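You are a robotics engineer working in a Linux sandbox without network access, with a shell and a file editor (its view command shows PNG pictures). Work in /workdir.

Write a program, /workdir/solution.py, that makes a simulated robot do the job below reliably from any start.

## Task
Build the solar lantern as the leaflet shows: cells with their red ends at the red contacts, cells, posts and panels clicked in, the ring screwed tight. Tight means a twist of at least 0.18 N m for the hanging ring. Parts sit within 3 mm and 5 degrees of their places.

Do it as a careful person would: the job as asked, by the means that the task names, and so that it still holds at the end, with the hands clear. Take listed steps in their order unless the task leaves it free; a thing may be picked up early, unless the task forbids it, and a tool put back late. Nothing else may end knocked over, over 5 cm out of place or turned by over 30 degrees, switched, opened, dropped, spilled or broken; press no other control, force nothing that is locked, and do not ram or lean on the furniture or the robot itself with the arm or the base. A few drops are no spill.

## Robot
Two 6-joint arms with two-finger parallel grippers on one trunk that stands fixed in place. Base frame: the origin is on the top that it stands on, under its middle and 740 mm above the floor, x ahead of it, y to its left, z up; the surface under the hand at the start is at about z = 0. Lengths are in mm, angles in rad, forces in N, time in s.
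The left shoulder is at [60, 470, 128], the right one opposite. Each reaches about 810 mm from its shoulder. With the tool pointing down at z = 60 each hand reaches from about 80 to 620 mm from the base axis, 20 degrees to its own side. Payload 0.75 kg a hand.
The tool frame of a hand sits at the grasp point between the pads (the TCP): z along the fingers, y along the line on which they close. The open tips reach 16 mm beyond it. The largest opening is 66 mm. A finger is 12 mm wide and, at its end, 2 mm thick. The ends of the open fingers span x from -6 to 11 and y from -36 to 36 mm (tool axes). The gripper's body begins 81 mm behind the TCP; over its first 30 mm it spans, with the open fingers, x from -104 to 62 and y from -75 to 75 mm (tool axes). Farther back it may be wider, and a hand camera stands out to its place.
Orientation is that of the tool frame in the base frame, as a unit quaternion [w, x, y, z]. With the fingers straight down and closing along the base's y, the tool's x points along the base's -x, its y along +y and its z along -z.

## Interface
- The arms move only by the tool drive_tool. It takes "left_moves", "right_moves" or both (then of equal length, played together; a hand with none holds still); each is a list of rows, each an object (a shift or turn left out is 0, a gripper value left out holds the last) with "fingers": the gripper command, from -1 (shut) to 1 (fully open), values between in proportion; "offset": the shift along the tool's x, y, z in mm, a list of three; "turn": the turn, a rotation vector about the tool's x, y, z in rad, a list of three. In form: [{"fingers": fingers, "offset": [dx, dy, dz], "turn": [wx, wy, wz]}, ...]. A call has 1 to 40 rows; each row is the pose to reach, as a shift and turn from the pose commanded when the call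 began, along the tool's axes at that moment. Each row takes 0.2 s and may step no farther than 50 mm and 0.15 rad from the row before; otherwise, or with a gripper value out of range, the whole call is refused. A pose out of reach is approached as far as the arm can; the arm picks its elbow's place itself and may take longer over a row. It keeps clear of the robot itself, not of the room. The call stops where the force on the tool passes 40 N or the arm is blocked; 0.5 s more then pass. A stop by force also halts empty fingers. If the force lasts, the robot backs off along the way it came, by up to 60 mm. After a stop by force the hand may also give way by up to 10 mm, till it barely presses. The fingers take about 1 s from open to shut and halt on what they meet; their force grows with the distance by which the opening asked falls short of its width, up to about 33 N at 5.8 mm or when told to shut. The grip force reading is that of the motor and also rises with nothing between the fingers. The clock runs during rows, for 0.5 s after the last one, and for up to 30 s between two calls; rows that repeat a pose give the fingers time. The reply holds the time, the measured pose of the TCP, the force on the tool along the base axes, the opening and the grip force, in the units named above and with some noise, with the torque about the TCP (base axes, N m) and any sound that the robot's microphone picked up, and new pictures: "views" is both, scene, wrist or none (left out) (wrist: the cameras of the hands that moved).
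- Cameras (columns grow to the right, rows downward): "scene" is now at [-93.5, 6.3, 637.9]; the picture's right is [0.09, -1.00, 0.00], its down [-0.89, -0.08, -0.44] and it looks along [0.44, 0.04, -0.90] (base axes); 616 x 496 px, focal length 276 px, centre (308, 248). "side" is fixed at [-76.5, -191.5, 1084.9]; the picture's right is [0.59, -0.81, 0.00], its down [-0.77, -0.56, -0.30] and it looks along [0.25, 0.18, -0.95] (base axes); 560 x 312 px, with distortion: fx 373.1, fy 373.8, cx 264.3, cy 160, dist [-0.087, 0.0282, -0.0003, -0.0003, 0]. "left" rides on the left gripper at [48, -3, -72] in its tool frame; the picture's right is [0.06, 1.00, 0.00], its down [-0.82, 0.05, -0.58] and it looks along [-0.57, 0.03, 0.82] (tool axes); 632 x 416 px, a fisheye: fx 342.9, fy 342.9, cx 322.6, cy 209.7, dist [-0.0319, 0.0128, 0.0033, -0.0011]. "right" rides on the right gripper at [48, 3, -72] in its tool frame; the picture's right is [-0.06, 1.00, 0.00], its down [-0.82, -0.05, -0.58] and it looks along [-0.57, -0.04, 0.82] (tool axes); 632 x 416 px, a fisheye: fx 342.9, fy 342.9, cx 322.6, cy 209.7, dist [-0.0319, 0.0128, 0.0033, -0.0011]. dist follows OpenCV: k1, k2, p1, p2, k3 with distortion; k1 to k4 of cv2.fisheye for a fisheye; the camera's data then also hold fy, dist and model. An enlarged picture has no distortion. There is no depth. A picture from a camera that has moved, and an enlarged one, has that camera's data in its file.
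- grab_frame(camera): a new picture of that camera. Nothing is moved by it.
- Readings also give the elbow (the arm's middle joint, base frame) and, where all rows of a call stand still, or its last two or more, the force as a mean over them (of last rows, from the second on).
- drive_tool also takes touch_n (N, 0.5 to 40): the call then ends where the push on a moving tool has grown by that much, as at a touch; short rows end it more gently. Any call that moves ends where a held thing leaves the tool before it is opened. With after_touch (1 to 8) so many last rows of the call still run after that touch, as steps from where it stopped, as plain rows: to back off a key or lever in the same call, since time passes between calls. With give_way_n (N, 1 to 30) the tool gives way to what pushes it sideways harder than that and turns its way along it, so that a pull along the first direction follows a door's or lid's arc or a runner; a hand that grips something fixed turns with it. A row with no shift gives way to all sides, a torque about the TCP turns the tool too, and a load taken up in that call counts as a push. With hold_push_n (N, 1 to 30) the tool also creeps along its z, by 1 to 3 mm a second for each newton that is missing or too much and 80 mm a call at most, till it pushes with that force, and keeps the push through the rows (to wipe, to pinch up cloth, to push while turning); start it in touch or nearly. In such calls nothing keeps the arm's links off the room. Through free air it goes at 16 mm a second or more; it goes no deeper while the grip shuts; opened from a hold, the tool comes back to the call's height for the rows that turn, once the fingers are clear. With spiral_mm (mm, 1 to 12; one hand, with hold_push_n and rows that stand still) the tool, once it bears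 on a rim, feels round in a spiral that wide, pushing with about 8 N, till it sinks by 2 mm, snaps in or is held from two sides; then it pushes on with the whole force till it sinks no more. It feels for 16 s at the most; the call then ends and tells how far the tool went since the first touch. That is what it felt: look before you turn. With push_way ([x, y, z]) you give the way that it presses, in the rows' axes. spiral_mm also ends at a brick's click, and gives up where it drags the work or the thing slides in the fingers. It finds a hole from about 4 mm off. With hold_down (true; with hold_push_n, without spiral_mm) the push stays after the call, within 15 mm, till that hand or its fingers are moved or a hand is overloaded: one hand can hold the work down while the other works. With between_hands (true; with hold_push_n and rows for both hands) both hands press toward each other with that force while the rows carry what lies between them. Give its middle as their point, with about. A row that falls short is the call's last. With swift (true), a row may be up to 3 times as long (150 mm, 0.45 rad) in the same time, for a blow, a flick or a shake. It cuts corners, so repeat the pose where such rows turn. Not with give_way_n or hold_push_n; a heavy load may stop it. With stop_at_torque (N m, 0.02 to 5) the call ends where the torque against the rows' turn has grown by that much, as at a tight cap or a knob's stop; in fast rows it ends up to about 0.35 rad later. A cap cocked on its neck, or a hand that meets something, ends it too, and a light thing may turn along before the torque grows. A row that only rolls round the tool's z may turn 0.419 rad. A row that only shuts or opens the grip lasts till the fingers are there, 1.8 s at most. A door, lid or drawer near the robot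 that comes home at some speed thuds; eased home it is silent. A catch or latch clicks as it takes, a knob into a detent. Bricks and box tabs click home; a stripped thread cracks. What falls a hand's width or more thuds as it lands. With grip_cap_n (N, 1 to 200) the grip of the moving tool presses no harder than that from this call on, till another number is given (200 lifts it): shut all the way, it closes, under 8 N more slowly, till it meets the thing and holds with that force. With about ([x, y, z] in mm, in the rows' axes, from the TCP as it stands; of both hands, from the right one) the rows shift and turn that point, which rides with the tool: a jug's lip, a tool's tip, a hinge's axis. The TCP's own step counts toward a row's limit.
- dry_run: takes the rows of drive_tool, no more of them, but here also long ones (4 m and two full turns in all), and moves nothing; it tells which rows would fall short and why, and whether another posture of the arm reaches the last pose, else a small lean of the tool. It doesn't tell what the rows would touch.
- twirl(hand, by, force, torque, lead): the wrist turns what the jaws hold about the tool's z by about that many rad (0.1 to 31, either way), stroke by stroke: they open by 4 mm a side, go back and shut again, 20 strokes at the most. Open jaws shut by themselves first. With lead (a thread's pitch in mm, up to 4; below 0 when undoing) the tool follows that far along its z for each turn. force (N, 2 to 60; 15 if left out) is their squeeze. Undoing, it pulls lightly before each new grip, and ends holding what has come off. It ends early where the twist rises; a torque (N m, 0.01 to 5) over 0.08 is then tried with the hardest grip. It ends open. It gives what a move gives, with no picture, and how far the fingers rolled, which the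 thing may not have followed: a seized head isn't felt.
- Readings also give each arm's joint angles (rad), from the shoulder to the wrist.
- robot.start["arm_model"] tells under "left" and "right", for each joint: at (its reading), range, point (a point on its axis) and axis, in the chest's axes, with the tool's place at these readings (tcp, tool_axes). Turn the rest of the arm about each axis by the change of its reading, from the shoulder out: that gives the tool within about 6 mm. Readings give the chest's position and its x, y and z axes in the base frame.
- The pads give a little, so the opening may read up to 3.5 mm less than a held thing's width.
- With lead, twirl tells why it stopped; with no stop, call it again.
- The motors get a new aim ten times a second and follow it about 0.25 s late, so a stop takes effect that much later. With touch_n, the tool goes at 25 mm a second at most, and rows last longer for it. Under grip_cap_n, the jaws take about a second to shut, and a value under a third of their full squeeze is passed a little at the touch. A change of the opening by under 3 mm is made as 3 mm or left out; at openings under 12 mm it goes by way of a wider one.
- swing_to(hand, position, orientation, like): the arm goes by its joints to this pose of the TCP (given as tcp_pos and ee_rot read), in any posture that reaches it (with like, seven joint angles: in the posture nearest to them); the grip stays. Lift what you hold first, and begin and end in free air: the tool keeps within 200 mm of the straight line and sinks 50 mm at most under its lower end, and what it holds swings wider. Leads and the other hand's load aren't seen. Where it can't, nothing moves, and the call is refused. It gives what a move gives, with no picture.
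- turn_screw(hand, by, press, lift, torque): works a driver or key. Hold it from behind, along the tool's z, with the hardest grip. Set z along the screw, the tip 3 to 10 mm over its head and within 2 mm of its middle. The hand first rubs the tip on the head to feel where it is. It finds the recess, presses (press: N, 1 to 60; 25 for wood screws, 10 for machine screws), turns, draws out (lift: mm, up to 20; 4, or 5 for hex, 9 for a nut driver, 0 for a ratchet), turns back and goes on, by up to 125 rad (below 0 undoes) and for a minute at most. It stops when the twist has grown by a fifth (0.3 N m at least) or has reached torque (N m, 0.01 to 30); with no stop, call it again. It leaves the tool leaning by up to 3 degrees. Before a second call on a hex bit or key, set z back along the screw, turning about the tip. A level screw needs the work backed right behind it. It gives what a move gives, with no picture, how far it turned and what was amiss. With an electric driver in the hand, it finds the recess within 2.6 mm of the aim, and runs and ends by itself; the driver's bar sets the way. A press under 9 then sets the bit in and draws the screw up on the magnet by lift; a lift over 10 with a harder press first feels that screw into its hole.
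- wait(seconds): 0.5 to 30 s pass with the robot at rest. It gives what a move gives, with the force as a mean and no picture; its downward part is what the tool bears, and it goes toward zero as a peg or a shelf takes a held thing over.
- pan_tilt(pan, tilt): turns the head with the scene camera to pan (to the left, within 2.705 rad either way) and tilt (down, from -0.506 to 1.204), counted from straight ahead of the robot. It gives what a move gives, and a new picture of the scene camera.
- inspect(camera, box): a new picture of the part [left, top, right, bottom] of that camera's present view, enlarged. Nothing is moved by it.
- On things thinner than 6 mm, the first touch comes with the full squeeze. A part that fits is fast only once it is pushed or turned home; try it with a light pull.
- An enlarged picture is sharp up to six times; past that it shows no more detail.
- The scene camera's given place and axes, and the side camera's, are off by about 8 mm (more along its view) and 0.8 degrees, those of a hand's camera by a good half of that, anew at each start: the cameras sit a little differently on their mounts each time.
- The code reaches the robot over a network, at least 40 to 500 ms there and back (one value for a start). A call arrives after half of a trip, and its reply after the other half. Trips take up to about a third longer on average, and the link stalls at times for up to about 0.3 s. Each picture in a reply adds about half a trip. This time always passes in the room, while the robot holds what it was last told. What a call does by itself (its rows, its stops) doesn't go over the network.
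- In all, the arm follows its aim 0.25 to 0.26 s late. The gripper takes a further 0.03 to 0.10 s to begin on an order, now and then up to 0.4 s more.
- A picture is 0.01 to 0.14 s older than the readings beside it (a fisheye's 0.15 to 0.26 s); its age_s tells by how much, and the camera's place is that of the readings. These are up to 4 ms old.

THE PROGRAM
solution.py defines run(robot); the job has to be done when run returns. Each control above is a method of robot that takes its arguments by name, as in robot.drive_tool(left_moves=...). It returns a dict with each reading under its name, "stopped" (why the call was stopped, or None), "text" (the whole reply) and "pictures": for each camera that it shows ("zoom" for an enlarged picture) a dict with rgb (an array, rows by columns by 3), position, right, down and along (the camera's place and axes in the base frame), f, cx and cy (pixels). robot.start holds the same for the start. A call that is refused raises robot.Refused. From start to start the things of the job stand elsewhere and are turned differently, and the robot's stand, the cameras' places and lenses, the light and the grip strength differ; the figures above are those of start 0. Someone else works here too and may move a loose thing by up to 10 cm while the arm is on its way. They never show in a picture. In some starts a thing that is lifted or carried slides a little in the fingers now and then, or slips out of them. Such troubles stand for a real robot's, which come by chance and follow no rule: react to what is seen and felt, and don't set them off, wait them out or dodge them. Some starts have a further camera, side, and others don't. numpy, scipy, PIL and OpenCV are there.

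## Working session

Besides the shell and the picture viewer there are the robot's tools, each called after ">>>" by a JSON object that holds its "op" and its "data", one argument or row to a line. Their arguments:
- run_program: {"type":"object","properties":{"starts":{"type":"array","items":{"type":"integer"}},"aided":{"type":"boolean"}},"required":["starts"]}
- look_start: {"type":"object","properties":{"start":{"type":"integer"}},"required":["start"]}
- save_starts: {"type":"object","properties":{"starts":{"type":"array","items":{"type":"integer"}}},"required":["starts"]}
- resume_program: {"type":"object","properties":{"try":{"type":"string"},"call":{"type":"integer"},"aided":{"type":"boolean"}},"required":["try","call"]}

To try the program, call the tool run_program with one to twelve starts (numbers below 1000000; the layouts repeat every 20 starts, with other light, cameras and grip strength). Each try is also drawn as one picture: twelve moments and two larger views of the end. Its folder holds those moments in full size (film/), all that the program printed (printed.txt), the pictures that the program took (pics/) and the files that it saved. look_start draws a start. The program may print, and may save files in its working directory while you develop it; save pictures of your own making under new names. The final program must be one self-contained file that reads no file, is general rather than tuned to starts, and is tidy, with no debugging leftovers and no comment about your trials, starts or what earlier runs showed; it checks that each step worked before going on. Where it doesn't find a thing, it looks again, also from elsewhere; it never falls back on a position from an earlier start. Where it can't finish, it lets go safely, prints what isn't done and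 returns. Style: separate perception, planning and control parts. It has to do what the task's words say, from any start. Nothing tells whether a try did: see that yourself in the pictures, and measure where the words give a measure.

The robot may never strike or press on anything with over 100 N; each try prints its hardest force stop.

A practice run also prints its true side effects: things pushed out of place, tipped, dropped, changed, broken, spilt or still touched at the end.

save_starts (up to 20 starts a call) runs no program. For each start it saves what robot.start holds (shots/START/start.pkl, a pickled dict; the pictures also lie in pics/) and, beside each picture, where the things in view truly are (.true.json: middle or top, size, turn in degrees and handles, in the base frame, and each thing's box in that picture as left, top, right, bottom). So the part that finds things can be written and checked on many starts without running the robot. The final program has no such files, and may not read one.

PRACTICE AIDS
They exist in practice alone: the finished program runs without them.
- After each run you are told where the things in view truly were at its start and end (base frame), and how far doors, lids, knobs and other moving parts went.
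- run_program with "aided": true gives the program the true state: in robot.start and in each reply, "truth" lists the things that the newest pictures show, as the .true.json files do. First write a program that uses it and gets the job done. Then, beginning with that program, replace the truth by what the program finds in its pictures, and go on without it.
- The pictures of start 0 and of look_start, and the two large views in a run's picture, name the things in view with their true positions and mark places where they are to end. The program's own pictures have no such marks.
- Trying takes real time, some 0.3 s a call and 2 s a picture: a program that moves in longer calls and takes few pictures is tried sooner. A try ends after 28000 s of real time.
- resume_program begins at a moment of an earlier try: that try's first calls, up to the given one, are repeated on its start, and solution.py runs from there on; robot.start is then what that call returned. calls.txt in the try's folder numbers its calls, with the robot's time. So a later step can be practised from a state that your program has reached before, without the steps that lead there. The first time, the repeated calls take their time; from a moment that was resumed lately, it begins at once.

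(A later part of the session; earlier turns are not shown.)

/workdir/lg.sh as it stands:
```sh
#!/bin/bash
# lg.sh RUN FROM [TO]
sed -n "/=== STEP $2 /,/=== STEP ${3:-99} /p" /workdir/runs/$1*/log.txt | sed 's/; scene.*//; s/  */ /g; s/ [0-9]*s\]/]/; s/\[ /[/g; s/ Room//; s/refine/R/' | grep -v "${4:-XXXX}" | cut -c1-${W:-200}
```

>>> {"op": "run_program", "data": {
  "starts": [21,27,28,29,34,35,38,39],
  "aided": true
}}

```text
start 21: the program ran to its end; ended at 1376 s after 870 calls; force stops 0; side effects: none; picture: runs/031_start21/film.png
truly, at the start (base frame, mm): lantern base middle [227.0, -4.0, 80.0], turned -77.0 degrees; lantern deck middle [105.0, -210.0, 22.0], turned -90.0 degrees; led column middle [255.0, -330.0, 36.0], turned -90.0 degrees; mirror cone middle [195.0, -330.0, 15.0], turned -90.0 degrees; wide frosted pane middle [201.0, 335.0, 50.0], turned -88.0 degrees; narrow frosted pane middle [205.0, 225.0, 50.0], turned -88.0 degrees; wide frosted pane middle [261.0, 337.0, 50.0], turned -88.0 degrees; narrow frosted pane middle [265.0, 227.0, 50.0], turned -88.0 degrees; lantern roof middle [230.0, -210.0, 20.0], turned -90.0 degrees; red seal middle [130.0, -330.0, 12.0], turned -90.0 degrees; lantern cell middle [39.0, 328.0, 20.0], turned -88.0 degrees; lantern cell middle [44.0, 218.0, 20.0], turned -88.0 degrees; corner post middle [118.0, 351.0, 55.0], turned -88.0 degrees; corner post middle [120.0, 301.0, 55.0], turned -88.0 degrees; corner post middle [122.0, 251.0, 55.0], turned -88.0 degrees; corner post middle [124.0, 202.0, 55.0], turned -88.0 degrees
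truly, at the end (base frame, mm): lantern base middle [198.0, 27.0, 80.0], turned -76.0 degrees; lantern deck middle [200.0, 27.0, 38.0], turned 104.0 degrees; led column middle [200.0, 27.0, 80.0], turned -164.0 degrees; mirror cone middle [200.0, 27.0, 115.0], turned 161.0 degrees; wide frosted pane middle [235.0, 36.0, 82.0], turned -76.0 degrees; narrow frosted pane middle [211.0, -17.0, 82.0], turned 14.0 degrees; wide frosted pane middle [165.0, 18.0, 82.0], turned -76.0 degrees; narrow frosted pane middle [189.0, 71.0, 82.0], turned 14.0 degrees; lantern roof middle [230.0, -210.0, 20.0], turned -90.0 degrees; red seal middle [130.0, -330.0, 12.0], turned -90.0 degrees; lantern cell middle [179.0, 22.0, 16.0], turned -75.0 degrees; lantern cell middle [220.0, 32.0, 16.0], turned -76.0 degrees; corner post middle [154.0, 62.0, 78.0], turned -76.0 degrees; corner post middle [224.0, 80.0, 78.0], turned -75.0 degrees; corner post middle [176.0, -27.0, 78.0], turned -73.0 degrees; corner post middle [246.0, -9.0, 78.0], turned -76.0 degrees
Step 5: the mirror cone doesn't enter.
done 13 unheard 2

start 27: the program ran to its end; ended at 407 s after 252 calls; force stops 0; side effects: ln base is still touched; ln cell0 is still touched; picture: runs/031_start27/film.png
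truly, at the start (base frame, mm): lantern base middle [212.0, -13.0, 80.0], turned -73.0 degrees; lantern deck middle [105.0, -210.0, 22.0], turned -90.0 degrees; led column middle [255.0, -330.0, 36.0], turned -90.0 degrees; mirror cone middle [195.0, -330.0, 15.0], turned -90.0 degrees; wide frosted pane middle [206.0, 340.0, 50.0], turned -88.0 degrees; narrow frosted pane middle [211.0, 230.0, 50.0], turned -88.0 degrees; wide frosted pane middle [266.0, 343.0, 50.0], turned -88.0 degrees; narrow frosted pane middle [270.0, 233.0, 50.0], turned -88.0 degrees; lantern roof middle [230.0, -210.0, 20.0], turned -90.0 degrees; red seal middle [130.0, -330.0, 12.0], turned -90.0 degrees; lantern cell middle [45.0, 333.0, 20.0], turned -88.0 degrees; lantern cell middle [49.0, 223.0, 20.0], turned -88.0 degrees; corner post middle [124.0, 357.0, 55.0], turned -88.0 degrees; corner post middle [126.0, 307.0, 55.0], turned -88.0 degrees; corner post middle [128.0, 257.0, 55.0], turned -88.0 degrees; corner post middle [130.0, 207.0, 55.0], turned -88.0 degrees
truly, at the end (base frame, mm): lantern base middle [199.0, 17.0, 80.0], turned -73.0 degrees; lantern deck middle [105.0, -210.0, 22.0], turned -90.0 degrees; led column middle [255.0, -330.0, 36.0], turned -90.0 degrees; mirror cone middle [195.0, -330.0, 15.0], turned -90.0 degrees; wide frosted pane middle [206.0, 340.0, 50.0], turned -87.0 degrees; narrow frosted pane middle [211.0, 230.0, 50.0], turned -87.0 degrees; wide frosted pane middle [266.0, 343.0, 50.0], turned -87.0 degrees; narrow frosted pane middle [271.0, 233.0, 50.0], turned -87.0 degrees; lantern roof middle [230.0, -210.0, 20.0], turned -90.0 degrees; red seal middle [130.0, -330.0, 12.0], turned -90.0 degrees; lantern cell middle [187.0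, 16.0, 41.0], turned -74.0 degrees; lantern cell middle [221.0, 24.0, 16.0], turned -74.0 degrees; corner post middle [124.0, 357.0, 55.0], turned -87.0 degrees; corner post middle [126.0, 307.0, 55.0], turned -87.0 degrees; corner post middle [128.0, 257.0, 55.0], turned -87.0 degrees; corner post middle [130.0, 207.0, 55.0], turned -87.0 degrees
Step 2: the cell doesn't go home.
Step 2: the lantern is not where it was seen.
Step 2: a pose is out of reach.
Step 2: a pose is out of reach.
Step 2: a pose is out of reach.
Step 2: a pose is out of reach.
Step 2: a pose is out of reach.
Step 2: a pose is out of reach.
done 1 unheard 0

start 28: the program ran to its end; ended at 1104 s after 765 calls; force stops 0; side effects: none; picture: runs/031_start28/film.png
truly, at the start (base frame, mm): lantern base middle [219.0, 30.0, 80.0], turned -106.0 degrees; lantern deck middle [105.0, -210.0, 22.0], turned -90.0 degrees; led column middle [255.0, -330.0, 36.0], turned -90.0 degrees; mirror cone middle [195.0, -330.0, 15.0], turned -90.0 degrees; wide frosted pane middle [225.0, 343.0, 50.0], turned -89.0 degrees; narrow frosted pane middle [227.0, 233.0, 50.0], turned -89.0 degrees; wide frosted pane middle [285.0, 344.0, 50.0], turned -89.0 degrees; narrow frosted pane middle [287.0, 234.0, 50.0], turned -89.0 degrees; lantern roof middle [230.0, -210.0, 20.0], turned -90.0 degrees; red seal middle [130.0, -330.0, 12.0], turned -90.0 degrees; lantern cell middle [63.0, 339.0, 20.0], turned -89.0 degrees; lantern cell middle [66.0, 229.0, 20.0], turned -89.0 degrees; corner post middle [143.0, 361.0, 55.0], turned -89.0 degrees; corner post middle [144.0, 311.0, 55.0], turned -89.0 degrees; corner post middle [145.0, 261.0, 55.0], turned -89.0 degrees; corner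 post middle [146.0, 211.0, 55.0], turned -89.0 degrees
truly, at the end (base frame, mm): lantern base middle [202.0, 30.0, 80.0], turned -107.0 degrees; lantern deck middle [203.0, 29.0, 38.0], turned 73.0 degrees; led column middle [203.0, 29.0, 80.0], turned 73.0 degrees; mirror cone middle [203.0, 29.0, 115.0], turned 78.0 degrees; wide frosted pane middle [237.0, 18.0, 82.0], turned 73.0 degrees; narrow frosted pane middle [190.0, -15.0, 82.0], turned -17.0 degrees; wide frosted pane middle [168.0, 39.0, 82.0], turned -107.0 degrees; narrow frosted pane middle [217.0, 73.0, 82.0], turned -17.0 degrees; lantern roof middle [230.0, -210.0, 20.0], turned -90.0 degrees; red seal middle [130.0, -330.0, 12.0], turned -90.0 degrees; lantern cell middle [183.0, 35.0, 16.0], turned -107.0 degrees; lantern cell middle [223.0, 23.0, 16.0], turned -107.0 degrees; corner post middle [182.0, 83.0, 78.0], turned -110.0 degrees; corner post middle [251.0, 62.0, 78.0], turned -16.0 degrees; corner post middle [155.0, -5.0, 78.0], turned -107.0 degrees; corner post middle [224.0, -26.0, 78.0], turned -17.0 degrees
done 13 unheard 0

start 29: the program ran to its end; ended at 1494 s after 1160 calls; force stops 0; side effects: none; picture: runs/031_start29/film.png
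truly, at the start (base frame, mm): lantern base middle [212.0, -13.0, 80.0], turned -76.0 degrees; lantern deck middle [105.0, -210.0, 22.0], turned -90.0 degrees; led column middle [255.0, -330.0, 36.0], turned -90.0 degrees; mirror cone middle [195.0, -330.0, 15.0], turned -90.0 degrees; wide frosted pane middle [211.0, 338.0, 50.0], turned -86.0 degrees; narrow frosted pane middle [219.0, 228.0, 50.0], turned -86.0 degrees; wide frosted pane middle [271.0, 342.0, 50.0], turned -86.0 degrees; narrow frosted pane middle [279.0, 233.0, 50.0], turned -86.0 degrees; lantern roof middle [230.0, -210.0, 20.0], turned -90.0 degrees; red seal middle [130.0, -330.0, 12.0], turned -90.0 degrees; lantern cell middle [50.0, 327.0, 20.0], turned -86.0 degrees; lantern cell middle [58.0, 217.0, 20.0], turned -86.0 degrees; corner post middle [129.0, 352.0, 55.0], turned -86.0 degrees; corner post middle [132.0, 302.0, 55.0], turned -86.0 degrees; corner post middle [136.0, 252.0, 55.0], turned -86.0 degrees; corner post middle [139.0, 203.0, 55.0], turned -86.0 degrees
truly, at the end (base frame, mm): lantern base middle [207.0, 24.0, 80.0], turned -74.0 degrees; lantern deck middle [208.0, 24.0, 38.0], turned 106.0 degrees; led column middle [208.0, 24.0, 80.0], turned 106.0 degrees; mirror cone middle [209.0, 24.0, 115.0], turned 81.0 degrees; wide frosted pane middle [243.0, 34.0, 82.0], turned -74.0 degrees; narrow frosted pane middle [221.0, -20.0, 82.0], turned -164.0 degrees; wide frosted pane middle [174.0, 14.0, 82.0], turned -73.0 degrees; narrow frosted pane middle [109.0, -76.0, 33.0], turned 105.0 degrees; lantern roof middle [230.0, -210.0, 20.0], turned -90.0 degrees; red seal middle [130.0, -330.0, 12.0], turned -90.0 degrees; lantern cell middle [188.0, 19.0,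 15.0], turned -74.0 degrees; lantern cell middle [228.0, 30.0, 15.0], turned -75.0 degrees; corner post middle [161.0, 58.0, 79.0], turned -77.0 degrees; corner post middle [230.0, 78.0, 78.0], turned -73.0 degrees; corner post middle [187.0, -30.0, 79.0], turned -73.0 degrees; corner post middle [256.0, -10.0, 79.0], turned 16.0 degrees
Step 6: the post doesn't enter.
Step 13: the narrow pane sticks.
Step 13: the narrow pane sticks.
Step 13: the narrow pane sticks.
Step 13: the narrow pane sticks.
Step 13: the narrow pane sticks.
Step 13: the narrow pane sticks.
Step 13: the narrow pane sticks.
Step 13: the narrow pane sticks.
done 12 unheard 1

start 34: the program ran to its end; ended at 1446 s after 1174 calls; force stops 0; side effects: none; picture: runs/031_start34/film.png
truly, at the start (base frame, mm): lantern base middle [211.0, 7.0, 80.0], turned -71.0 degrees; lantern deck middle [105.0, -210.0, 22.0], turned -90.0 degrees; led column middle [255.0, -330.0, 36.0], turned -90.0 degrees; mirror cone middle [195.0, -330.0, 15.0], turned -90.0 degrees; wide frosted pane middle [196.0, 340.0, 50.0], turned -89.0 degrees; narrow frosted pane middle [197.0, 230.0, 50.0], turned -89.0 degrees; wide frosted pane middle [256.0, 341.0, 50.0], turned -89.0 degrees; narrow frosted pane middle [257.0, 231.0, 50.0], turned -89.0 degrees; lantern roof middle [230.0, -210.0, 20.0], turned -90.0 degrees; red seal middle [130.0, -330.0, 12.0], turned -90.0 degrees; lantern cell middle [34.0, 338.0, 20.0], turned -89.0 degrees; lantern cell middle [36.0, 228.0, 20.0], turned -89.0 degrees; corner post middle [114.0, 359.0, 55.0], turned -89.0 degrees; corner post middle [115.0, 309.0, 55.0], turned -89.0 degrees; corner post middle [115.0, 259.0, 55.0], turned -89.0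 degrees; corner post middle [116.0, 209.0, 55.0], turned -89.0 degrees
truly, at the end (base frame, mm): lantern base middle [194.0, 29.0, 80.0], turned -70.0 degrees; lantern deck middle [196.0, 29.0, 38.0], turned 110.0 degrees; led column middle [195.0, 29.0, 80.0], turned 66.0 degrees; mirror cone middle [195.0, 29.0, 115.0], turned 88.0 degrees; wide frosted pane middle [230.0, 41.0, 82.0], turned -70.0 degrees; narrow frosted pane middle [212.0, -14.0, 82.0], turned -160.0 degrees; wide frosted pane middle [163.0, 16.0, 82.0], turned -69.0 degrees; narrow frosted pane middle [180.0, 73.0, 82.0], turned -160.0 degrees; lantern roof middle [230.0, -210.0, 20.0], turned -90.0 degrees; red seal middle [130.0, -330.0, 12.0], turned -90.0 degrees; lantern cell middle [176.0, 22.0, 16.0], turned -70.0 degrees; lantern cell middle [215.0, 37.0, 16.0], turned -70.0 degrees; corner post middle [146.0, 60.0, 78.0], turned -70.0 degrees; corner post middle [214.0, 85.0, 78.0], turned -68.0 degrees; corner post middle [178.0, -26.0, 78.0], turned -70.0 degrees; corner post middle [246.0, -1.0, 78.0], turned -69.0 degrees
Step 10: the wide pane doesn't enter.
Step 11: the wide pane doesn't enter.
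Step 11: the wide pane doesn't enter.
Step 11: the wide pane doesn't enter.
done 13 unheard 0

start 35: the program ran to its end; ended at 219 s after 125 calls; force stops 0; side effects: none; picture: runs/031_start35/film.png
truly, at the start (base frame, mm): lantern base middle [192.0, 44.0, 80.0], turned -107.0 degrees; lantern deck middle [105.0, -210.0, 22.0], turned -90.0 degrees; led column middle [255.0, -330.0, 36.0], turned -90.0 degrees; mirror cone middle [195.0, -330.0, 15.0], turned -90.0 degrees; wide frosted pane middle [205.0, 338.0, 50.0], turned -91.0 degrees; narrow frosted pane middle [203.0, 228.0, 50.0], turned -91.0 degrees; wide frosted pane middle [265.0, 336.0, 50.0], turned -91.0 degrees; narrow frosted pane middle [263.0, 226.0, 50.0], turned -91.0 degrees; lantern roof middle [230.0, -210.0, 20.0], turned -90.0 degrees; red seal middle [130.0, -330.0, 12.0], turned -90.0 degrees; lantern cell middle [44.0, 342.0, 20.0], turned -91.0 degrees; lantern cell middle [41.0, 232.0, 20.0], turned -91.0 degrees; corner post middle [125.0, 360.0, 55.0], turned -91.0 degrees; corner post middle [123.0, 310.0, 55.0], turned -91.0 degrees; corner post middle [122.0, 260.0, 55.0], turned -91.0 degrees; corner post middle [121.0, 210.0, 55.0], turned -91.0 degrees
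truly, at the end (base frame, mm): lantern base middle [110.0, 83.0, 80.0], turned -106.0 degrees; lantern deck middle [105.0, -210.0, 22.0], turned -90.0 degrees; led column middle [255.0, -330.0, 36.0], turned -90.0 degrees; mirror cone middle [195.0, -330.0, 15.0], turned -90.0 degrees; wide frosted pane middle [205.0, 338.0, 50.0], turned -91.0 degrees; narrow frosted pane middle [203.0, 228.0, 50.0], turned -91.0 degrees; wide frosted pane middle [265.0, 336.0, 50.0], turned -91.0 degrees; narrow frosted pane middle [263.0, 226.0, 50.0], turned -91.0 degrees; lantern roof middle [230.0, -210.0, 20.0], turned -90.0 degrees; red seal middle [130.0, -330.0, 12.0], turned -90.0 degrees; lantern cell middle [44.0, 342.0, 20.0], turned -91.0 degrees; lantern cell middle [41.0, 232.0, 20.0], turned -91.0 degrees; corner post middle [125.0, 360.0, 55.0], turned -91.0 degrees; corner post middle [123.0, 310.0, 55.0], turned -91.0 degrees; corner post middle [122.0, 260.0, 55.0], turned -91.0 degrees; corner post middle [121.0, 210.0, 55.0], turned -91.0 degrees
Step 1: the left arm's sightings don't agree.
Step 1: drive_tool was refused: row 1 steps farther than a row can; nothing moved.
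Step 1: drive_tool was refused: row 1 steps farther than a row can; nothing moved.
Step 1: drive_tool was refused: row 1 steps farther than a row can; nothing moved.
Step 1: drive_tool was refused: row 1 steps farther than a row can; nothing moved.
Step 1: drive_tool was refused: row 1 steps farther than a row can; nothing moved.
Step 1: drive_tool was refused: row 1 steps farther than a row can; nothing moved.
Step 1: drive_tool was refused: row 1 steps farther than a row can; nothing moved.
done 0 unheard 0

start 38: the program ran to its end; ended at 1110 s after 649 calls; force stops 0; side effects: none; picture: runs/031_start38/film.png
truly, at the start (base frame, mm): lantern base middle [218.0, 17.0, 80.0], turned -72.0 degrees; lantern deck middle [105.0, -210.0, 22.0], turned -90.0 degrees; led column middle [255.0, -330.0, 36.0], turned -90.0 degrees; mirror cone middle [195.0, -330.0, 15.0], turned -90.0 degrees; wide frosted pane middle [203.0, 337.0, 50.0], turned -92.0 degrees; narrow frosted pane middle [199.0, 227.0, 50.0], turned -92.0 degrees; wide frosted pane middle [263.0, 335.0, 50.0], turned -92.0 degrees; narrow frosted pane middle [259.0, 225.0, 50.0], turned -92.0 degrees; lantern roof middle [230.0, -210.0, 20.0], turned -90.0 degrees; red seal middle [130.0, -330.0, 12.0], turned -90.0 degrees; lantern cell middle [42.0, 343.0, 20.0], turned -92.0 degrees; lantern cell middle [38.0, 233.0, 20.0], turned -92.0 degrees; corner post middle [123.0, 360.0, 55.0], turned -92.0 degrees; corner post middle [121.0, 310.0, 55.0], turned -92.0 degrees; corner post middle [119.0, 260.0, 55.0], turned -92.0 degrees; corner post middle [117.0, 210.0, 55.0], turned -92.0 degrees
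truly, at the end (base frame, mm): lantern base middle [204.0, 30.0, 80.0], turned -71.0 degrees; lantern deck middle [205.0, 31.0, 38.0], turned 109.0 degrees; led column middle [205.0, 31.0, 80.0], turned 153.0 degrees; mirror cone middle [205.0, 30.0, 115.0], turned 109.0 degrees; wide frosted pane middle [204.0, 337.0, 50.0], turned -92.0 degrees; narrow frosted pane middle [200.0, 227.0, 50.0], turned -92.0 degrees; wide frosted pane middle [264.0, 335.0, 50.0], turned -92.0 degrees; narrow frosted pane middle [260.0, 225.0, 50.0], turned -92.0 degrees; lantern roof middle [230.0, -210.0, 20.0], turned -90.0 degrees; red seal middle [130.0, -330.0, 12.0], turned -90.0 degrees; lantern cell middle [185.0, 24.0, 16.0], turned -71.0 degrees; lantern cell middle [225.0, 37.0, 15.0], turned -72.0 degrees; corner post middle [156.0, 63.0, 78.0], turned -72.0 degrees; corner post middle [224.0, 86.0, 78.0], turned -72.0 degrees; corner post middle [186.0, -24.0, 78.0], turned -72.0 degrees; corner post middle [254.0, -1.0, 78.0], turned -71.0 degrees
Step 10: the wide pane is not where it was seen.
Step 10: the wide pane is not where it was seen.
Step 10: the wide pane is not where it was seen.
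Step 10: the wide pane is not where it was seen.
Step 10: there is no way to take the wide pane to its seat.
Step 10: there is no way to take the wide pane to its seat.
Step 10: there is no way to take the wide pane to its seat.
Step 10: there is no way to take the wide pane to its seat.
done 9 unheard 0

start 39: the program ran to its end; ended at 1186 s after 790 calls; force stops 0; side effects: none; picture: runs/031_start39/film.png
truly, at the start (base frame, mm): lantern base middle [215.0, 23.0, 80.0], turned -89.0 degrees; lantern deck middle [105.0, -210.0, 22.0], turned -90.0 degrees; led column middle [255.0, -330.0, 36.0], turned -90.0 degrees; mirror cone middle [195.0, -330.0, 15.0], turned -90.0 degrees; wide frosted pane middle [209.0, 334.0, 50.0], turned -88.0 degrees; narrow frosted pane middle [213.0, 224.0, 50.0], turned -88.0 degrees; wide frosted pane middle [269.0, 336.0, 50.0], turned -88.0 degrees; narrow frosted pane middle [272.0, 226.0, 50.0], turned -88.0 degrees; lantern roof middle [230.0, -210.0, 20.0], turned -90.0 degrees; red seal middle [130.0, -330.0, 12.0], turned -90.0 degrees; lantern cell middle [48.0, 329.0, 20.0], turned -88.0 degrees; lantern cell middle [51.0, 219.0, 20.0], turned -88.0 degrees; corner post middle [127.0, 352.0, 55.0], turned -88.0 degrees; corner post middle [129.0, 302.0, 55.0], turned -88.0 degrees; corner post middle [130.0, 252.0, 55.0], turned -88.0 degrees; corner post middle [132.0, 202.0, 55.0], turned -88.0 degrees
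truly, at the end (base frame, mm): lantern base middle [214.0, 25.0, 80.0], turned -88.0 degrees; lantern deck middle [216.0, 26.0, 38.0], turned 91.0 degrees; led column middle [215.0, 26.0, 80.0], turned 136.0 degrees; mirror cone middle [216.0, 25.0, 115.0], turned 150.0 degrees; wide frosted pane middle [251.0, 27.0, 82.0], turned -89.0 degrees; narrow frosted pane middle [216.0, -20.0, 82.0], turned 2.0 degrees; wide frosted pane middle [179.0, 25.0, 82.0], turned -89.0 degrees; narrow frosted pane middle [215.0, 72.0, 82.0], turned 1.0 degrees; lantern roof middle [230.0, -210.0, 20.0], turned -90.0 degrees; red seal middle [130.0, -330.0, 12.0], turned -90.0 degrees; lantern cell middle [195.0, 25.0, 16.0], turned -88.0 degrees; lantern cell middle [237.0, 26.0, 16.0], turned -89.0 degrees; corner post middle [178.0, 71.0, 78.0], turned -89.0 degrees; corner post middle [250.0, 73.0, 78.0], turned -88.0 degrees; corner post middle [181.0, -21.0, 78.0], turned -89.0 degrees; corner post middle [253.0, -19.0, 78.0], turned -88.0 degrees
done 13 unheard 0
```

```bash
cd /workdir; W=230 ./lg.sh 031_start34 9 9r1 "^.[0-9]*. *>" | head -40; W=230 ./lg.sh 031_start34 10 10r1 "^.[0-9]*. *>" | head -20; grep -h "track.*pane" runs/031_start{21,28,29,34,38,39}/log.txt | sed 's/  */ /g; s/ [0-9]*s\]/]/' | cut -c1-190
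```

```text
[661] === STEP 9 call 661 real 900 setbacks 0
[662] < travel (206.4,364.2,137.7 y90.5 l165.2) miss [1.88 -0.46 0.35][0.2 0.12 0.18] F[2.9 -2.8 1.4] w37.1
[666] track wide pane [207, 208] 0.83/283 0.94/262 | 0.82/285 0.30/84 | 0.34/115 0.79/217 | 0.74/157 0.84/235 => -1.0 3.0 0.3 |-0.1 -0.4 0.2
[666] < locate 3.14 
[668] < slide (203.2,356.1,114.0 y90.7 l165.6) miss [0.79 0.3 -1.04][0.06 0.31 -0.03] F[1.2 0.5 3.1] w14.6
[669] < slide (203.2,351.1,94.6 y90.7 l165.6) miss [0.62 0.13 -0.28][0.05 -0.2 -0.1 ] F[1.6 0.5 3.8] w14.6
[671] < slide (202.5,350.3,119.0 y90.9 l165.3) miss [0.88 -0.92 0.28][-0.11 -0.12 -0.18] F[-0.7 0.8 -4.9] w1.7
[674] track wide pane [209, 210] 0.94/220 0.43/101 => -0.7 -0.3 -0.8 |0.3 -0.4 0.7
[674] < fetch left 
[675] < travel (231.0,52.6,220.4 y110.7 l165.4) miss [-1.79 0.95 3.05][-0.48 0.03 -0.26] F[0.7 -1.3 -1. ] w1.7 load(-0.8,34.6,137.2 y179.7 l0.5)
[678] track wide pane [211, 212] 0.63/160 0.67/158 | 0.64/162 0.68/157 | 0.63/164 0.71/174 | 0.65/166 0.68/158 => 0.6 0.3 -1.1 |0.6 0.6 -1.0
[681] R [213, 214] deck 0.91/370, post 0.87/189, post 0.86/109, post 0.93/143, post 0.92/144, wide pane 0.62/210 ; base -1.0 0.6 -0.1 |0.4 -0.1 -0.1
[682] < slide (230.7,52.5,211.7 y109.5 l164.5) miss [-0.97 -0.69 -0.78][-0.24 0.03 -0.01] F[0.7 0.3 1.5] w1.7 load(0.7,35.4,126.3 y180.0 l0.2)
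[683] < slide (230.7,52.5,211.7 y109.5 l164.5) miss [2.3 0.53 0.92][-0.05 -0.37 -0.1 ] F[0.9 -0.1 0.1] w1.7 load(0.7,39.5,127.9 y179.9 l0.4)
[684] < slide (230.7,52.5,211.7 y109.5 l164.5) miss [-1.55 0.86 -1.23][0.15 0.32 0.3 ] F[0.3 0.7 1.3] w1.7 load(-1.6,35.2,125.7 y-179.7 l0.4)
[687] R [215, 216] deck 0.89/387, post 0.90/172, post 0.88/117, post 0.93/144, post 0.91/143, wide pane 0.75/122 ; base -0.1 -0.1 0.1 |0.4 -0.1 0.0
[688] < trim (230.7,52.6,208.9 y109.5 l164.5) 2.52 point miss [-0.2 -0.19 2.55] F[-1.4 5.5 -2.9] w1.7 load(0.2,36.4,126.5 y-179.7 l0.1)
[691] R [217, 218] deck 0.89/381, post 0.88/183, post 0.90/109, post 0.93/151, post 0.88/138, wide pane 0.79/127 ; base -0.0 -0.1 -0.1 |0.4 -0.1 -0.0
[697] < trim (230.6,52.5,208.7 y109.5 l164.5) 1.05 point miss [0.25 0.53 3.33] F[1.4 0.5 -1.6] w1.7 load(-0.3,37.1,127.3 y-179.8 l0.2)
[700] R [219, 220] deck 0.90/390, post 0.88/170, post 0.91/106, post 0.93/149, post 0.90/139, wide pane 0.76/123 ; base -0.0 -0.1 0.2 |0.4 -0.1 0.0
[702] < trim (230.5,52.6,209.0 y109.5 l164.4) 0.15 point miss [0.13 0.38 3.3 ] F[0.3 0.7 -1.7] w1.7 load(-0.2,36.9,127.3 y-179.8 l0.2)
[703] < dip 8.30 F[-1.8 4.6 3.9] w1.7 load(1.6,35.4,125.1 y-179.8 l0.1)
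[704] < press 3 F[-0.4 0.7 5.9] w1.7 load(1.6,35.4,125.1 y-179.8 l0.1)
[705] < dip -2.94 F[1. -4.9 -1.1] w1.7 load(1.3,36.1,128.0 y-179.8 l0.4)
[705] < enter False 
[706] < slide (230.5,52.6,212.0 y109.5 l164.4) miss [0.27 -0.43 1.18][-0.49 0.26 0.2 ] F[-4.5 7.5 -4.2] w1.7 load(1.2,36.2,128.3 y-179.8 l0.6)
[707] < slide (230.5,52.6,212.0 y109.5 l164.4) miss [0.56 -0.73 0.64][-0.23 0.21 0. ] F[1.1 -0.7 2.2] w1.7 load(1.2,36.5,127.7 y-180.0 l0.3)
[710] R [221, 222] deck 0.90/375, post 0.91/209, post 0.92/109, post 0.92/149, post 0.88/139, wide pane 0.76/125 ; base 0.1 0.3 -0.1 |0.5 -0.1 -0.0
[718] < trim (230.7,52.4,208.8 y109.4 l164.5) 1.59 point miss [-0.12 0.35 3.66] F[0. 1.8 -1.4] w1.7 load(-0.3,36.8,127.7 y-179.9 l0.3)
[721] R [223, 224] deck 0.90/388, post 0.90/181, post 0.91/110, post 0.93/145, post 0.93/143, wide pane 0.76/123 ; base -0.1 -0.2 -0.0 |0.4 -0.1 0.0
[722] < trim (230.6,52.6,208.8 y109.5 l164.4) 0.14 point miss [-0.03 0.21 3.71] F[0.9 1.7 -1. ] w1.7 load(-0.1,36.7,127.7 y-179.9 l0.3)
[723] < dip 8.71 F[-1. 3.3 5.9] w1.7 load(1.7,37.0,124.9 y-179.9 l0.2)
[724] < press 3 F[2.3 -4. 10.1] w1.7 load(2.5,37.1,124.7 y-179.9 l0.1)
[725] < dip -3.32 F[1.2 -2.5 -2.3] w1.7 load(2.3,37.4,126.3 y-179.9 l0.3)
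[725] < enter False 
[726] < slide (230.6,52.6,211.8 y109.5 l164.4) miss [0.33 -0.11 -0.7 ][0.07 0.14 0.07] F[3. -5.8 -0.2] w1.7 load(0.2,36.8,126.3 y-179.9 l0.2)
[729] R [225, 226] deck 0.90/389, post 0.88/178, post 0.91/106, post 0.91/144, post 0.88/138, wide pane 0.76/125 ; base 0.3 0.2 0.2 |0.4 -0.1 -0.1
[736] < trim (231.6,52.4,209.0 y109.4 l164.4) 0.62 point miss [-0.57 0.11 2.67] F[0.2 -1.3 -0.3] w1.7 load(0.2,36.9,126.7 y-179.9 l0.1)
[739] R [227, 228] deck 0.91/386, post 0.88/172, post 0.91/110, post 0.92/144, post 0.89/140, wide pane 0.79/129 ; base -0.3 -0.3 0.0 |0.4 -0.1 0.0
[739] < trim (231.3,52.5,208.9 y109.4 l164.4) 0.00 point miss [-0.21 -0.04 2.92] F[0.7 -1.6 -0.4] w1.7 load(0.4,37.2,126.9 y-179.9 l0.1)
[808] === STEP 10 call 808 real 1074 setbacks 0
[809] < travel (265.4,366.2,137.5 y90.0 l164.9) miss [-0.09 0.36 -2.03][0.12 0.32 0.09] F[4.3 -2.9 1.1] w0.0
[813] track wide pane [242, 243] 0.60/200 0.91/246 | 0.93/328 0.64/175 | 0.03/7 0.93/249 | 0.72/273 0.38/101 WIDE => -2.8 8.0 8.6 |1.6 -0.4 0.6
[813] < locate 12.08 
[814] < travel (260.7,362.5,146.2 y91.0 l165.3) miss [0.49 0.8 -2.01][0.05 -0.1 -0.1 ] F[-0.5 1.3 -4.5] w66.0
[818] track wide pane [244, 245] 0.89/314 0.90/246 | 0.98/252 0.86/236 | 0.47/112 0.93/251 | 0.98/247 0.74/204 => -1.7 -3.3 -0.3 |-1.8 -0.1 -0.3
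[818] < locate 3.75 
[820] < slide (260.5,354.3,121.7 y90.2 l165.4) miss [1.19 0.43 0.63][0.16 0.19 0.1 ] F[0.1 0.2 3.8] w15.3
[821] < slide (260.9,349.2,102.4 y90.2 l165.4) miss [1.36 -0.11 0.88][0.23 -0.13 -0.36] F[0.5 1.5 3. ] w15.3
[822] < slide (260.9,349.2,102.4 y90.2 l165.4) miss [0.24 0.42 -1.03][0.16 -0.06 -0.12] F[4.5 -2.9 -0.2] w15.3
[824] < slide (260.9,349.6,126.2 y90.3 l165.5) miss [-0.19 0.53 -0.96][-0.01 0.02 -0.27] F[-0.3 0.8 -4.5] w1.7
[827] track wide pane [246, 247] 0.86/203 0.73/173 | 0.88/190 0.56/130 | 0.88/195 0.76/179 | 0.82/183 0.48/113 => 1.3 0.0 1.9 |0.7 -0.4 -0.1
[827] < fetch left 
[828] < travel (163.3,28.1,223.9 y109.8 l165.5) miss [-0.35 1.51 3.31][-0.33 -0.09 0.22] F[1.3 -5.4 2.6] w1.7 load(-1.0,-35.8,137.4 y-179.8 l0.3)
[831] track wide pane [248, 249] 0.80/167 0.75/156 | 0.82/168 0.66/141 | 0.84/168 0.73/155 | 0.82/166 0.73/155 => 2.3 -0.1 1.5 |0.0 0.7 -0.1
[834] R [250, 251] deck 0.85/386, post 0.88/98, post 0.91/270, post 0.90/37, post 0.90/169, wide pane 0.68/227 ; base -0.6 0.8 0.2 |0.4 -0.0 0.3
[835] < slide (163.9,26.6,216.8 y109.9 l164.7) miss [1.25 0.19 -0.01][-0.22 -0.05 0.4 ] F[0.5 -1.2 3.6] w1.7 load(0.6,-34.1,127.0 y-179.6 l0.2)
[836] < slide (163.9,26.6,216.8 y109.9 l164.7) miss [-0.07 -0.06 0.79][-0.12 0.2 -0.1 ] F[-1. 5.3 -2.4] w1.7 load(0.1,-35.8,127.8 y179.9 l0.2)
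[839] R [252, 253] deck 0.85/388, post 0.90/98, post 0.91/252, post 0.92/48, post 0.94/170, wide pane 0.80/116 ; base 0.4 -0.3 0.3 |0.4 -0.0 -0.2
[843] < trim (163.7,26.3,213.9 y109.7 l164.7) 0.39 point miss [-0.17 -0.32 4.13] F[-0.3 -3.3 0. ] w1.7 load(0.3,-35.6,128.1 y-179.9 l0.3)
[608] track wide pane [204, 205] 0.91/305 0.78/220 | 0.96/243 0.30/84 | 0.23/76 0.83/232 | 0.98/306 0.34/95 => 0.2 1.5 0.4 |-1.8 0.1 -0.2
[616] track wide pane [206, 207] 0.71/204 0.82/196 | 0.78/189 0.68/163 | 0.71/207 0.83/202 | 0.74/194 0.44/106 => -2.8 0.1 -1.5 |0.3 -0.1 -0.2
[620] track wide pane [208, 209] 0.74/217 0.61/169 | 0.79/229 0.26/72 | 0.74/218 0.62/171 | 0.76/219 0.59/165 => -0.7 -0.0 -0.1 |-0.2 0.3 0.1
[711] track wide pane [218, 219] 0.87/306 0.90/245 | 0.93/380 0.36/100 | 0.53/195 0.90/245 | 0.90/317 0.35/96 => -1.3 3.5 0.8 |-0.7 -0.1 0.1
[719] track wide pane [220, 221] 0.86/225 0.71/168 | 0.86/248 0.67/157 | 0.80/244 0.69/160 | 0.83/196 0.48/114 => -2.0 -0.4 -3.6 |-0.0 -1.8 0.5
[723] track wide pane [222, 223] 0.71/201 0.70/167 | 0.78/220 0.26/58 | 0.70/197 0.66/160 | 0.69/198 0.69/164 => -0.7 0.5 1.9 |0.1 2.1 -0.8
[776] track narrow pane [234, 235] 0.93/311 0.91/158 | 0.97/322 0.50/90 | 0.36/122 0.98/170 | 0.97/322 0.48/87 => 0.9 0.2 0.5 |-2.3 -0.1 0.6
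[784] track narrow pane [236, 237] 0.76/230 0.60/89 | 0.79/253 0.31/43 | 0.75/215 0.63/98 | 0.83/252 0.62/91 WIDE => -2.2 -0.3 -1.8 |-0.3 -1.5 -0.7
[788] track narrow pane [238, 239] 0.44/127 0.90/110 | 0.47/137 0.74/86 | 0.43/122 0.91/111 | 0.45/129 0.92/113 => -1.1 -0.2 -0.1 |-0.2 0.9 0.4
[814] track narrow pane [246, 247] 0.85/193 0.92/167 | 0.94/314 0.74/131 | 0.83/192 0.93/165 | 0.99/315 0.44/80 => -1.6 1.9 0.8 |-0.3 -0.2 0.4
[822] track narrow pane [248, 249] 0.90/270 0.66/103 | 0.88/256 0.48/77 | 0.87/259 0.67/104 | 0.90/265 0.57/88 => -1.1 -0.2 -0.8 |0.7 0.3 0.3
[826] track narrow pane [250, 251] 0.59/179 0.88/128 | 0.59/189 0.85/124 | 0.59/184 0.85/126 | 0.59/180 0.85/123 => -0.1 0.2 -3.0 |-0.8 -0.5 -0.6
[574] track wide pane [183, 184] 0.98/374 0.91/150 => 0.4 -0.7 0.3 |-0.7 0.3 -0.1
[582] track wide pane [185, 186] 0.89/276 0.92/128 | 0.94/313 0.15/15 | 0.94/214 0.89/124 | 0.93/291 0.68/94 => -2.0 0.2 2.0 |0.1 0.4 -0.9
[587] track wide pane [187, 188] 0.65/238 0.92/205 | 0.73/284 0.05/12 | 0.64/237 0.94/207 | 0.80/254 0.52/119 => -1.9 -0.3 -3.7 |-0.3 0.0 0.5
[639] track wide pane [199, 200] 0.91/286 0.96/208 | 0.96/334 0.22/47 | 0.40/128 0.92/194 | 0.91/288 0.96/209 => 0.2 -0.2 0.2 |-0.4 -0.2 0.9
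[649] track wide pane [201, 202] 0.72/195 0.60/120 | 0.79/206 0.41/80 | 0.69/143 0.68/138 | 0.84/214 0.44/90 => -0.8 -0.1 -0.1 |0.1 -0.5 -0.4
[653] track wide pane [203, 204] 0.68/196 0.58/103 | 0.65/191 0.48/80 | 0.68/199 0.61/109 | 0.67/193 0.59/104 => -1.1 0.1 -2.1 |0.0 -0.0 0.0
[678] track narrow pane [211, 212] 0.95/296 0.97/148 => 0.8 -0.8 0.1 |-0.2 0.1 0.0
[686] track narrow pane [213, 214] 0.74/207 0.90/119 | 0.82/233 0.41/54 | 0.81/220 0.91/121 | 0.80/224 0.80/102 WIDE => -2.3 0.0 2.2 |-0.7 0.4 -0.9
[690] track narrow pane [215, 216] 0.69/185 0.77/64 | 0.74/218 0.73/66 | 0.64/208 0.75/66 | 0.74/210 0.76/66 => -1.3 0.4 -1.8 |1.0 1.3 1.0
[722] track narrow pane [223, 224] 0.95/299 0.94/144 => 0.1 0.6 0.0 |0.1 -0.2 0.1
[730] track narrow pane [225, 226] 0.82/225 0.77/102 | 0.85/212 0.49/67 | 0.82/226 0.79/107 | 0.82/228 0.79/105 => -1.2 0.4 1.4 |-1.1 -0.0 -0.7
[734] track narrow pane [227, 228] 0.63/162 0.68/106 | 0.63/163 0.68/103 | 0.64/163 0.67/103 | 0.65/162 0.66/102 => -1.9 0.2 -2.3 |1.4 -0.2 0.6
[673] track wide pane [210, 211] 0.89/297 0.91/251 | 0.97/362 0.36/100 | 0.85/321 0.90/248 | 0.92/301 0.86/234 => -1.3 1.4 0.7 |-0.8 -0.2 0.0
[681] track wide pane [212, 213] 0.79/210 0.77/180 | 0.80/213 0.79/186 | 0.79/212 0.79/186 | 0.78/208 0.78/184 => -0.5 0.0 -1.7 |0.2 -0.5 -0.3
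[685] track wide pane [214, 215] 0.68/178 0.80/216 | 0.71/250 0.66/180 | 0.67/176 0.79/215 | 0.67/174 0.81/220 => 0.5 0.0 0.3 |0.0 0.5 -0.1
[714] track wide pane [224, 225] 0.78/256 0.89/238 | 0.90/263 0.79/214 | 0.36/91 0.89/240 | 0.91/264 0.78/213 => 0.0 2.8 0.3 |-0.4 -0.6 0.9
[722] track wide pane [226, 227] 0.85/296 0.73/170 | 0.77/204 0.68/159 | 0.79/271 0.78/182 | 0.78/199 0.68/159 => -1.5 -0.1 -0.3 |0.7 -2.4 0.3
[726] track wide pane [228, 229] 0.68/176 0.70/161 | 0.68/178 0.70/163 | 0.66/173 0.70/161 | 0.73/257 0.61/144 => -0.8 0.2 -0.7 |-0.5 1.6 -0.7
[771] track narrow pane [240, 241] 0.89/277 0.96/170 | 0.96/312 0.60/99 | 0.65/206 0.83/137 | 0.73/159 0.93/161 => -1.4 0.9 0.5 |-0.9 -0.5 1.4
[779] track narrow pane [242, 243] 0.80/185 0.74/106 | 0.81/261 0.06/7 | 0.91/174 0.71/106 | 0.79/183 0.76/109 WIDE => -0.9 -0.3 5.0 |0.2 -0.7 0.5
[783] track narrow pane [244, 245] 0.64/147 0.88/111 | 0.67/161 0.87/110 | 0.63/148 0.90/113 | 0.64/151 0.88/111 => 1.1 0.3 -4.3 |0.1 -0.8 -0.8
[853] track narrow pane [252, 253] 0.96/295 0.97/176 => -1.1 2.4 0.5 |-0.2 -0.6 1.6
[861] track narrow pane [254, 255] 0.77/177 0.74/114 | 0.74/173 0.39/56 | 0.93/207 0.67/110 WIDE => 0.8 -0.5 14.8 |0.9 0.0 -0.2
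[865] track narrow pane [256, 257] 0.57/97 0.88/106 | 0.66/161 0.31/45 | 0.57/117 0.91/108 | 0.57/138 0.33/45 => -0.8 0.1 -0.3 |-1.0 -1.5 0.1
[909] track narrow pane [267, 268] 0.49/87 0.88/115 | 0.72/210 0.81/135 | 0.68/159 0.84/144 | 0.68/134 0.83/116 WIDE => -3.0 0.4 1.2 |1.6 16.1 1.4
[931] track narrow pane [274, 275] 0.67/166 0.50/76 | 0.72/181 0.32/58 | 0.78/80 0.82/103 | 0.64/161 0.46/70 WIDE => 5.7 -0.3 -0.0 |-1.1 20.8 -2.0
[979] track narrow pane [285, 286] 0.90/151 0.85/125 | 0.74/177 0.85/146 | 0.76/177 0.85/146 | 0.82/144 0.79/114 => 0.1 0.4 -0.6 |0.5 -1.0 -0.1
[1006] track narrow pane [294, 295] 0.55/93 0.85/130 | 0.54/148 0.55/108 | 0.47/95 0.82/151 | 0.48/82 0.86/132 => 0.0 0.0 -0.2 |0.1 0.0 0.1
[1053] track narrow pane [305, 306] 0.48/81 0.71/93 | 0.57/111 0.78/97 | 0.55/114 0.75/111 | 0.49/82 0.79/96 WIDE => 1.3 -0.2 -4.2 |0.3 1.7 0.3
[1078] track narrow pane [314, 315] 0.49/88 0.76/113 | 0.56/120 0.77/116 | 0.53/118 0.74/123 | 0.52/106 0.73/110 WIDE => -5.4 -0.7 0.3 |0.5 7.7 1.2
[1112] track narrow pane [325, 326] 0.69/133 0.79/123 | 0.67/117 0.82/122 | 0.61/139 0.79/132 | 0.69/136 0.78/122 => -0.9 -0.3 1.1 |0.2 1.0 0.5
[666] track wide pane [207, 208] 0.83/283 0.94/262 | 0.82/285 0.30/84 | 0.34/115 0.79/217 | 0.74/157 0.84/235 => -1.0 3.0 0.3 |-0.1 -0.4 0.2
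[674] track wide pane [209, 210] 0.94/220 0.43/101 => -0.7 -0.3 -0.8 |0.3 -0.4 0.7
[678] track wide pane [211, 212] 0.63/160 0.67/158 | 0.64/162 0.68/157 | 0.63/164 0.71/174 | 0.65/166 0.68/158 => 0.6 0.3 -1.1 |0.6 0.6 -1.0
[747] track wide pane [230, 231] 0.65/168 0.76/184 | 0.66/169 0.72/174 | 0.63/165 0.77/184 | 0.66/170 0.76/184 => -0.1 -0.0 -0.3 |-0.2 -1.2 0.1
[813] track wide pane [242, 243] 0.60/200 0.91/246 | 0.93/328 0.64/175 | 0.03/7 0.93/249 | 0.72/273 0.38/101 WIDE => -2.8 8.0 8.6 |1.6 -0.4 0.6
[818] track wide pane [244, 245] 0.89/314 0.90/246 | 0.98/252 0.86/236 | 0.47/112 0.93/251 | 0.98/247 0.74/204 => -1.7 -3.3 -0.3 |-1.8 -0.1 -0.3
[827] track wide pane [246, 247] 0.86/203 0.73/173 | 0.88/190 0.56/130 | 0.88/195 0.76/179 | 0.82/183 0.48/113 => 1.3 0.0 1.9 |0.7 -0.4 -0.1
[831] track wide pane [248, 249] 0.80/167 0.75/156 | 0.82/168 0.66/141 | 0.84/168 0.73/155 | 0.82/166 0.73/155 => 2.3 -0.1 1.5 |0.0 0.7 -0.1
[875] track wide pane [261, 262] 0.79/175 0.79/143 | 0.83/176 0.74/138 | 0.75/171 0.78/134 | 0.82/175 0.77/147 => -0.3 -0.0 0.5 |-0.0 -2.4 -0.0
[941] track wide pane [280, 281] 0.79/176 0.73/125 | 0.83/179 0.65/128 | 0.75/173 0.71/116 | 0.78/175 0.70/124 => -0.2 0.0 -0.5 |-0.0 -3.1 0.0
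[997] track wide pane [297, 298] 0.80/174 0.67/142 | 0.82/177 0.60/122 | 0.83/179 0.67/148 | 0.84/260 0.49/101 => 1.0 0.0 0.8 |-0.3 -2.0 -0.1
[1033] track narrow pane [309, 310] 0.92/293 0.87/149 | 0.91/305 0.85/141 | 0.52/168 0.86/143 | 1.00/323 0.51/90 => -0.4 1.8 1.1 |-1.3 0.0 0.1
[1041] track narrow pane [311, 312] 0.74/169 0.65/100 | 0.72/223 0.40/55 | 0.75/172 0.64/97 | 0.70/214 0.44/61 => -1.5 -0.2 0.6 |0.9 -0.8 -0.0
[1045] track narrow pane [313, 314] 0.66/151 0.85/102 | 0.58/142 0.75/87 | 0.66/154 0.86/101 | 0.39/84 0.04/4 => 1.8 0.1 -1.2 |-0.8 0.2 0.0
[1093] track narrow pane [325, 326] 0.91/297 0.96/172 | 1.00/225 0.50/89 | 0.41/134 0.91/153 | 0.95/318 0.27/48 => -1.4 2.6 0.6 |-0.6 -0.3 0.3
[1103] track narrow pane [327, 328] 0.74/180 0.93/137 | 0.86/184 0.37/55 | 0.74/182 0.91/132 | 0.74/186 0.73/106 => 0.6 -0.0 -0.9 |-0.1 0.6 -0.0
[1107] track narrow pane [329, 330] 0.69/166 0.24/7 | 0.68/164 0.25/7 | 0.66/161 0.21/6 | 0.69/164 0.25/7 => -0.0 -0.0 0.5 |-0.0 0.1 0.0
[589] track wide pane [195, 196] 0.39/134 0.75/6 | 0.46/146 0.00/0 | 0.41/107 0.66/4 | 0.50/172 0.55/5 WIDE => 1.8 1.5 -0.0 |1.1 0.1 -1.5
[601] track wide pane [201, 202] 0.40/137 0.66/6 | 0.56/187 0.00/0 | 0.41/104 0.62/5 | 0.50/173 0.75/6 WIDE => -6.4 -9.4 1.0 |-1.3 0.1 0.1
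[606] track wide pane [203, 204] 0.45/111 0.40/6 | 0.45/166 0.00/0 | 0.24/86 0.93/13 | 0.48/175 0.42/8 WIDE => 0.8 0.9 0.1 |-0.1 0.0 0.1
[618] track wide pane [209, 210] 0.44/150 0.66/6 | 0.55/176 0.00/0 | 0.41/104 0.66/6 | 0.50/175 0.67/6 WIDE => -0.8 1.5 0.0 |1.3 -0.1 -1.6
[630] track wide pane [215, 216] 0.37/128 0.64/9 | 0.51/173 0.52/16 | 0.33/112 0.80/8 | 0.49/171 0.73/8 WIDE => 13.0 3.1 4.7 |2.6 0.0 -0.2
[621] track wide pane [191, 192] 0.59/204 0.91/219 | 0.93/304 0.82/199 WIDE => -1.7 5.2 1.1 |2.3 -0.0 -0.2
[629] track wide pane [193, 194] 0.76/218 0.81/168 | 0.76/172 0.20/41 | 0.71/160 0.82/173 | 0.88/188 0.59/124 => 0.6 0.2 -1.2 |0.4 -0.2 0.2
[633] track wide pane [195, 196] 0.77/222 0.70/154 | 0.78/228 0.71/158 | 0.79/222 0.72/160 | 0.77/224 0.71/158 => -0.0 0.1 1.0 |-0.2 0.2 -0.1
[669] track wide pane [205, 206] 0.61/155 0.85/198 | 0.95/306 0.42/99 | 0.21/68 0.92/216 | 0.59/196 0.25/58 => -0.0 -0.9 0.3 |-2.0 -0.0 0.2
[677] track wide pane [207, 208] 0.76/219 0.79/161 | 0.76/224 0.67/137 | 0.75/206 0.80/161 | 0.75/219 0.68/137 => -1.6 0.2 -0.9 |0.6 -0.2 0.1
[681] track wide pane [209, 210] 0.68/194 0.66/141 | 0.68/189 0.66/141 | 0.68/194 0.66/141 | 0.68/194 0.66/141 => 0.2 0.1 0.3 |-0.4 0.3 0.1
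[709] track narrow pane [217, 218] 0.98/292 0.82/131 => -1.4 4.2 0.2 |2.4 -0.1 0.0
[717] track narrow pane [219, 220] 0.90/248 0.89/122 | 0.87/235 0.83/111 | 0.91/246 0.83/113 | 0.89/237 0.80/110 => 0.0 -0.0 0.2 |0.2 0.3 0.8
[721] track narrow pane [221, 222] 0.50/125 0.78/96 | 0.49/119 0.55/61 | 0.38/95 0.75/95 | 0.56/151 0.75/93 => -0.2 0.4 0.6 |0.0 0.2 -0.7
[754] track narrow pane [231, 232] 0.66/206 0.97/153 | 0.99/298 0.81/132 WIDE => -1.3 5.7 0.8 |3.3 -0.2 0.1
[763] track narrow pane [233, 234] 0.86/231 0.77/112 | 0.83/214 0.50/72 | 0.81/214 0.85/126 | 0.82/222 0.80/116 => -0.2 -0.2 0.0 |0.4 0.2 1.0
[767] track narrow pane [235, 236] 0.55/150 0.87/98 | 0.55/148 0.84/94 | 0.56/153 0.86/98 | 0.60/163 0.85/94 => -0.1 0.4 0.1 |-0.2 0.1 -0.7
```

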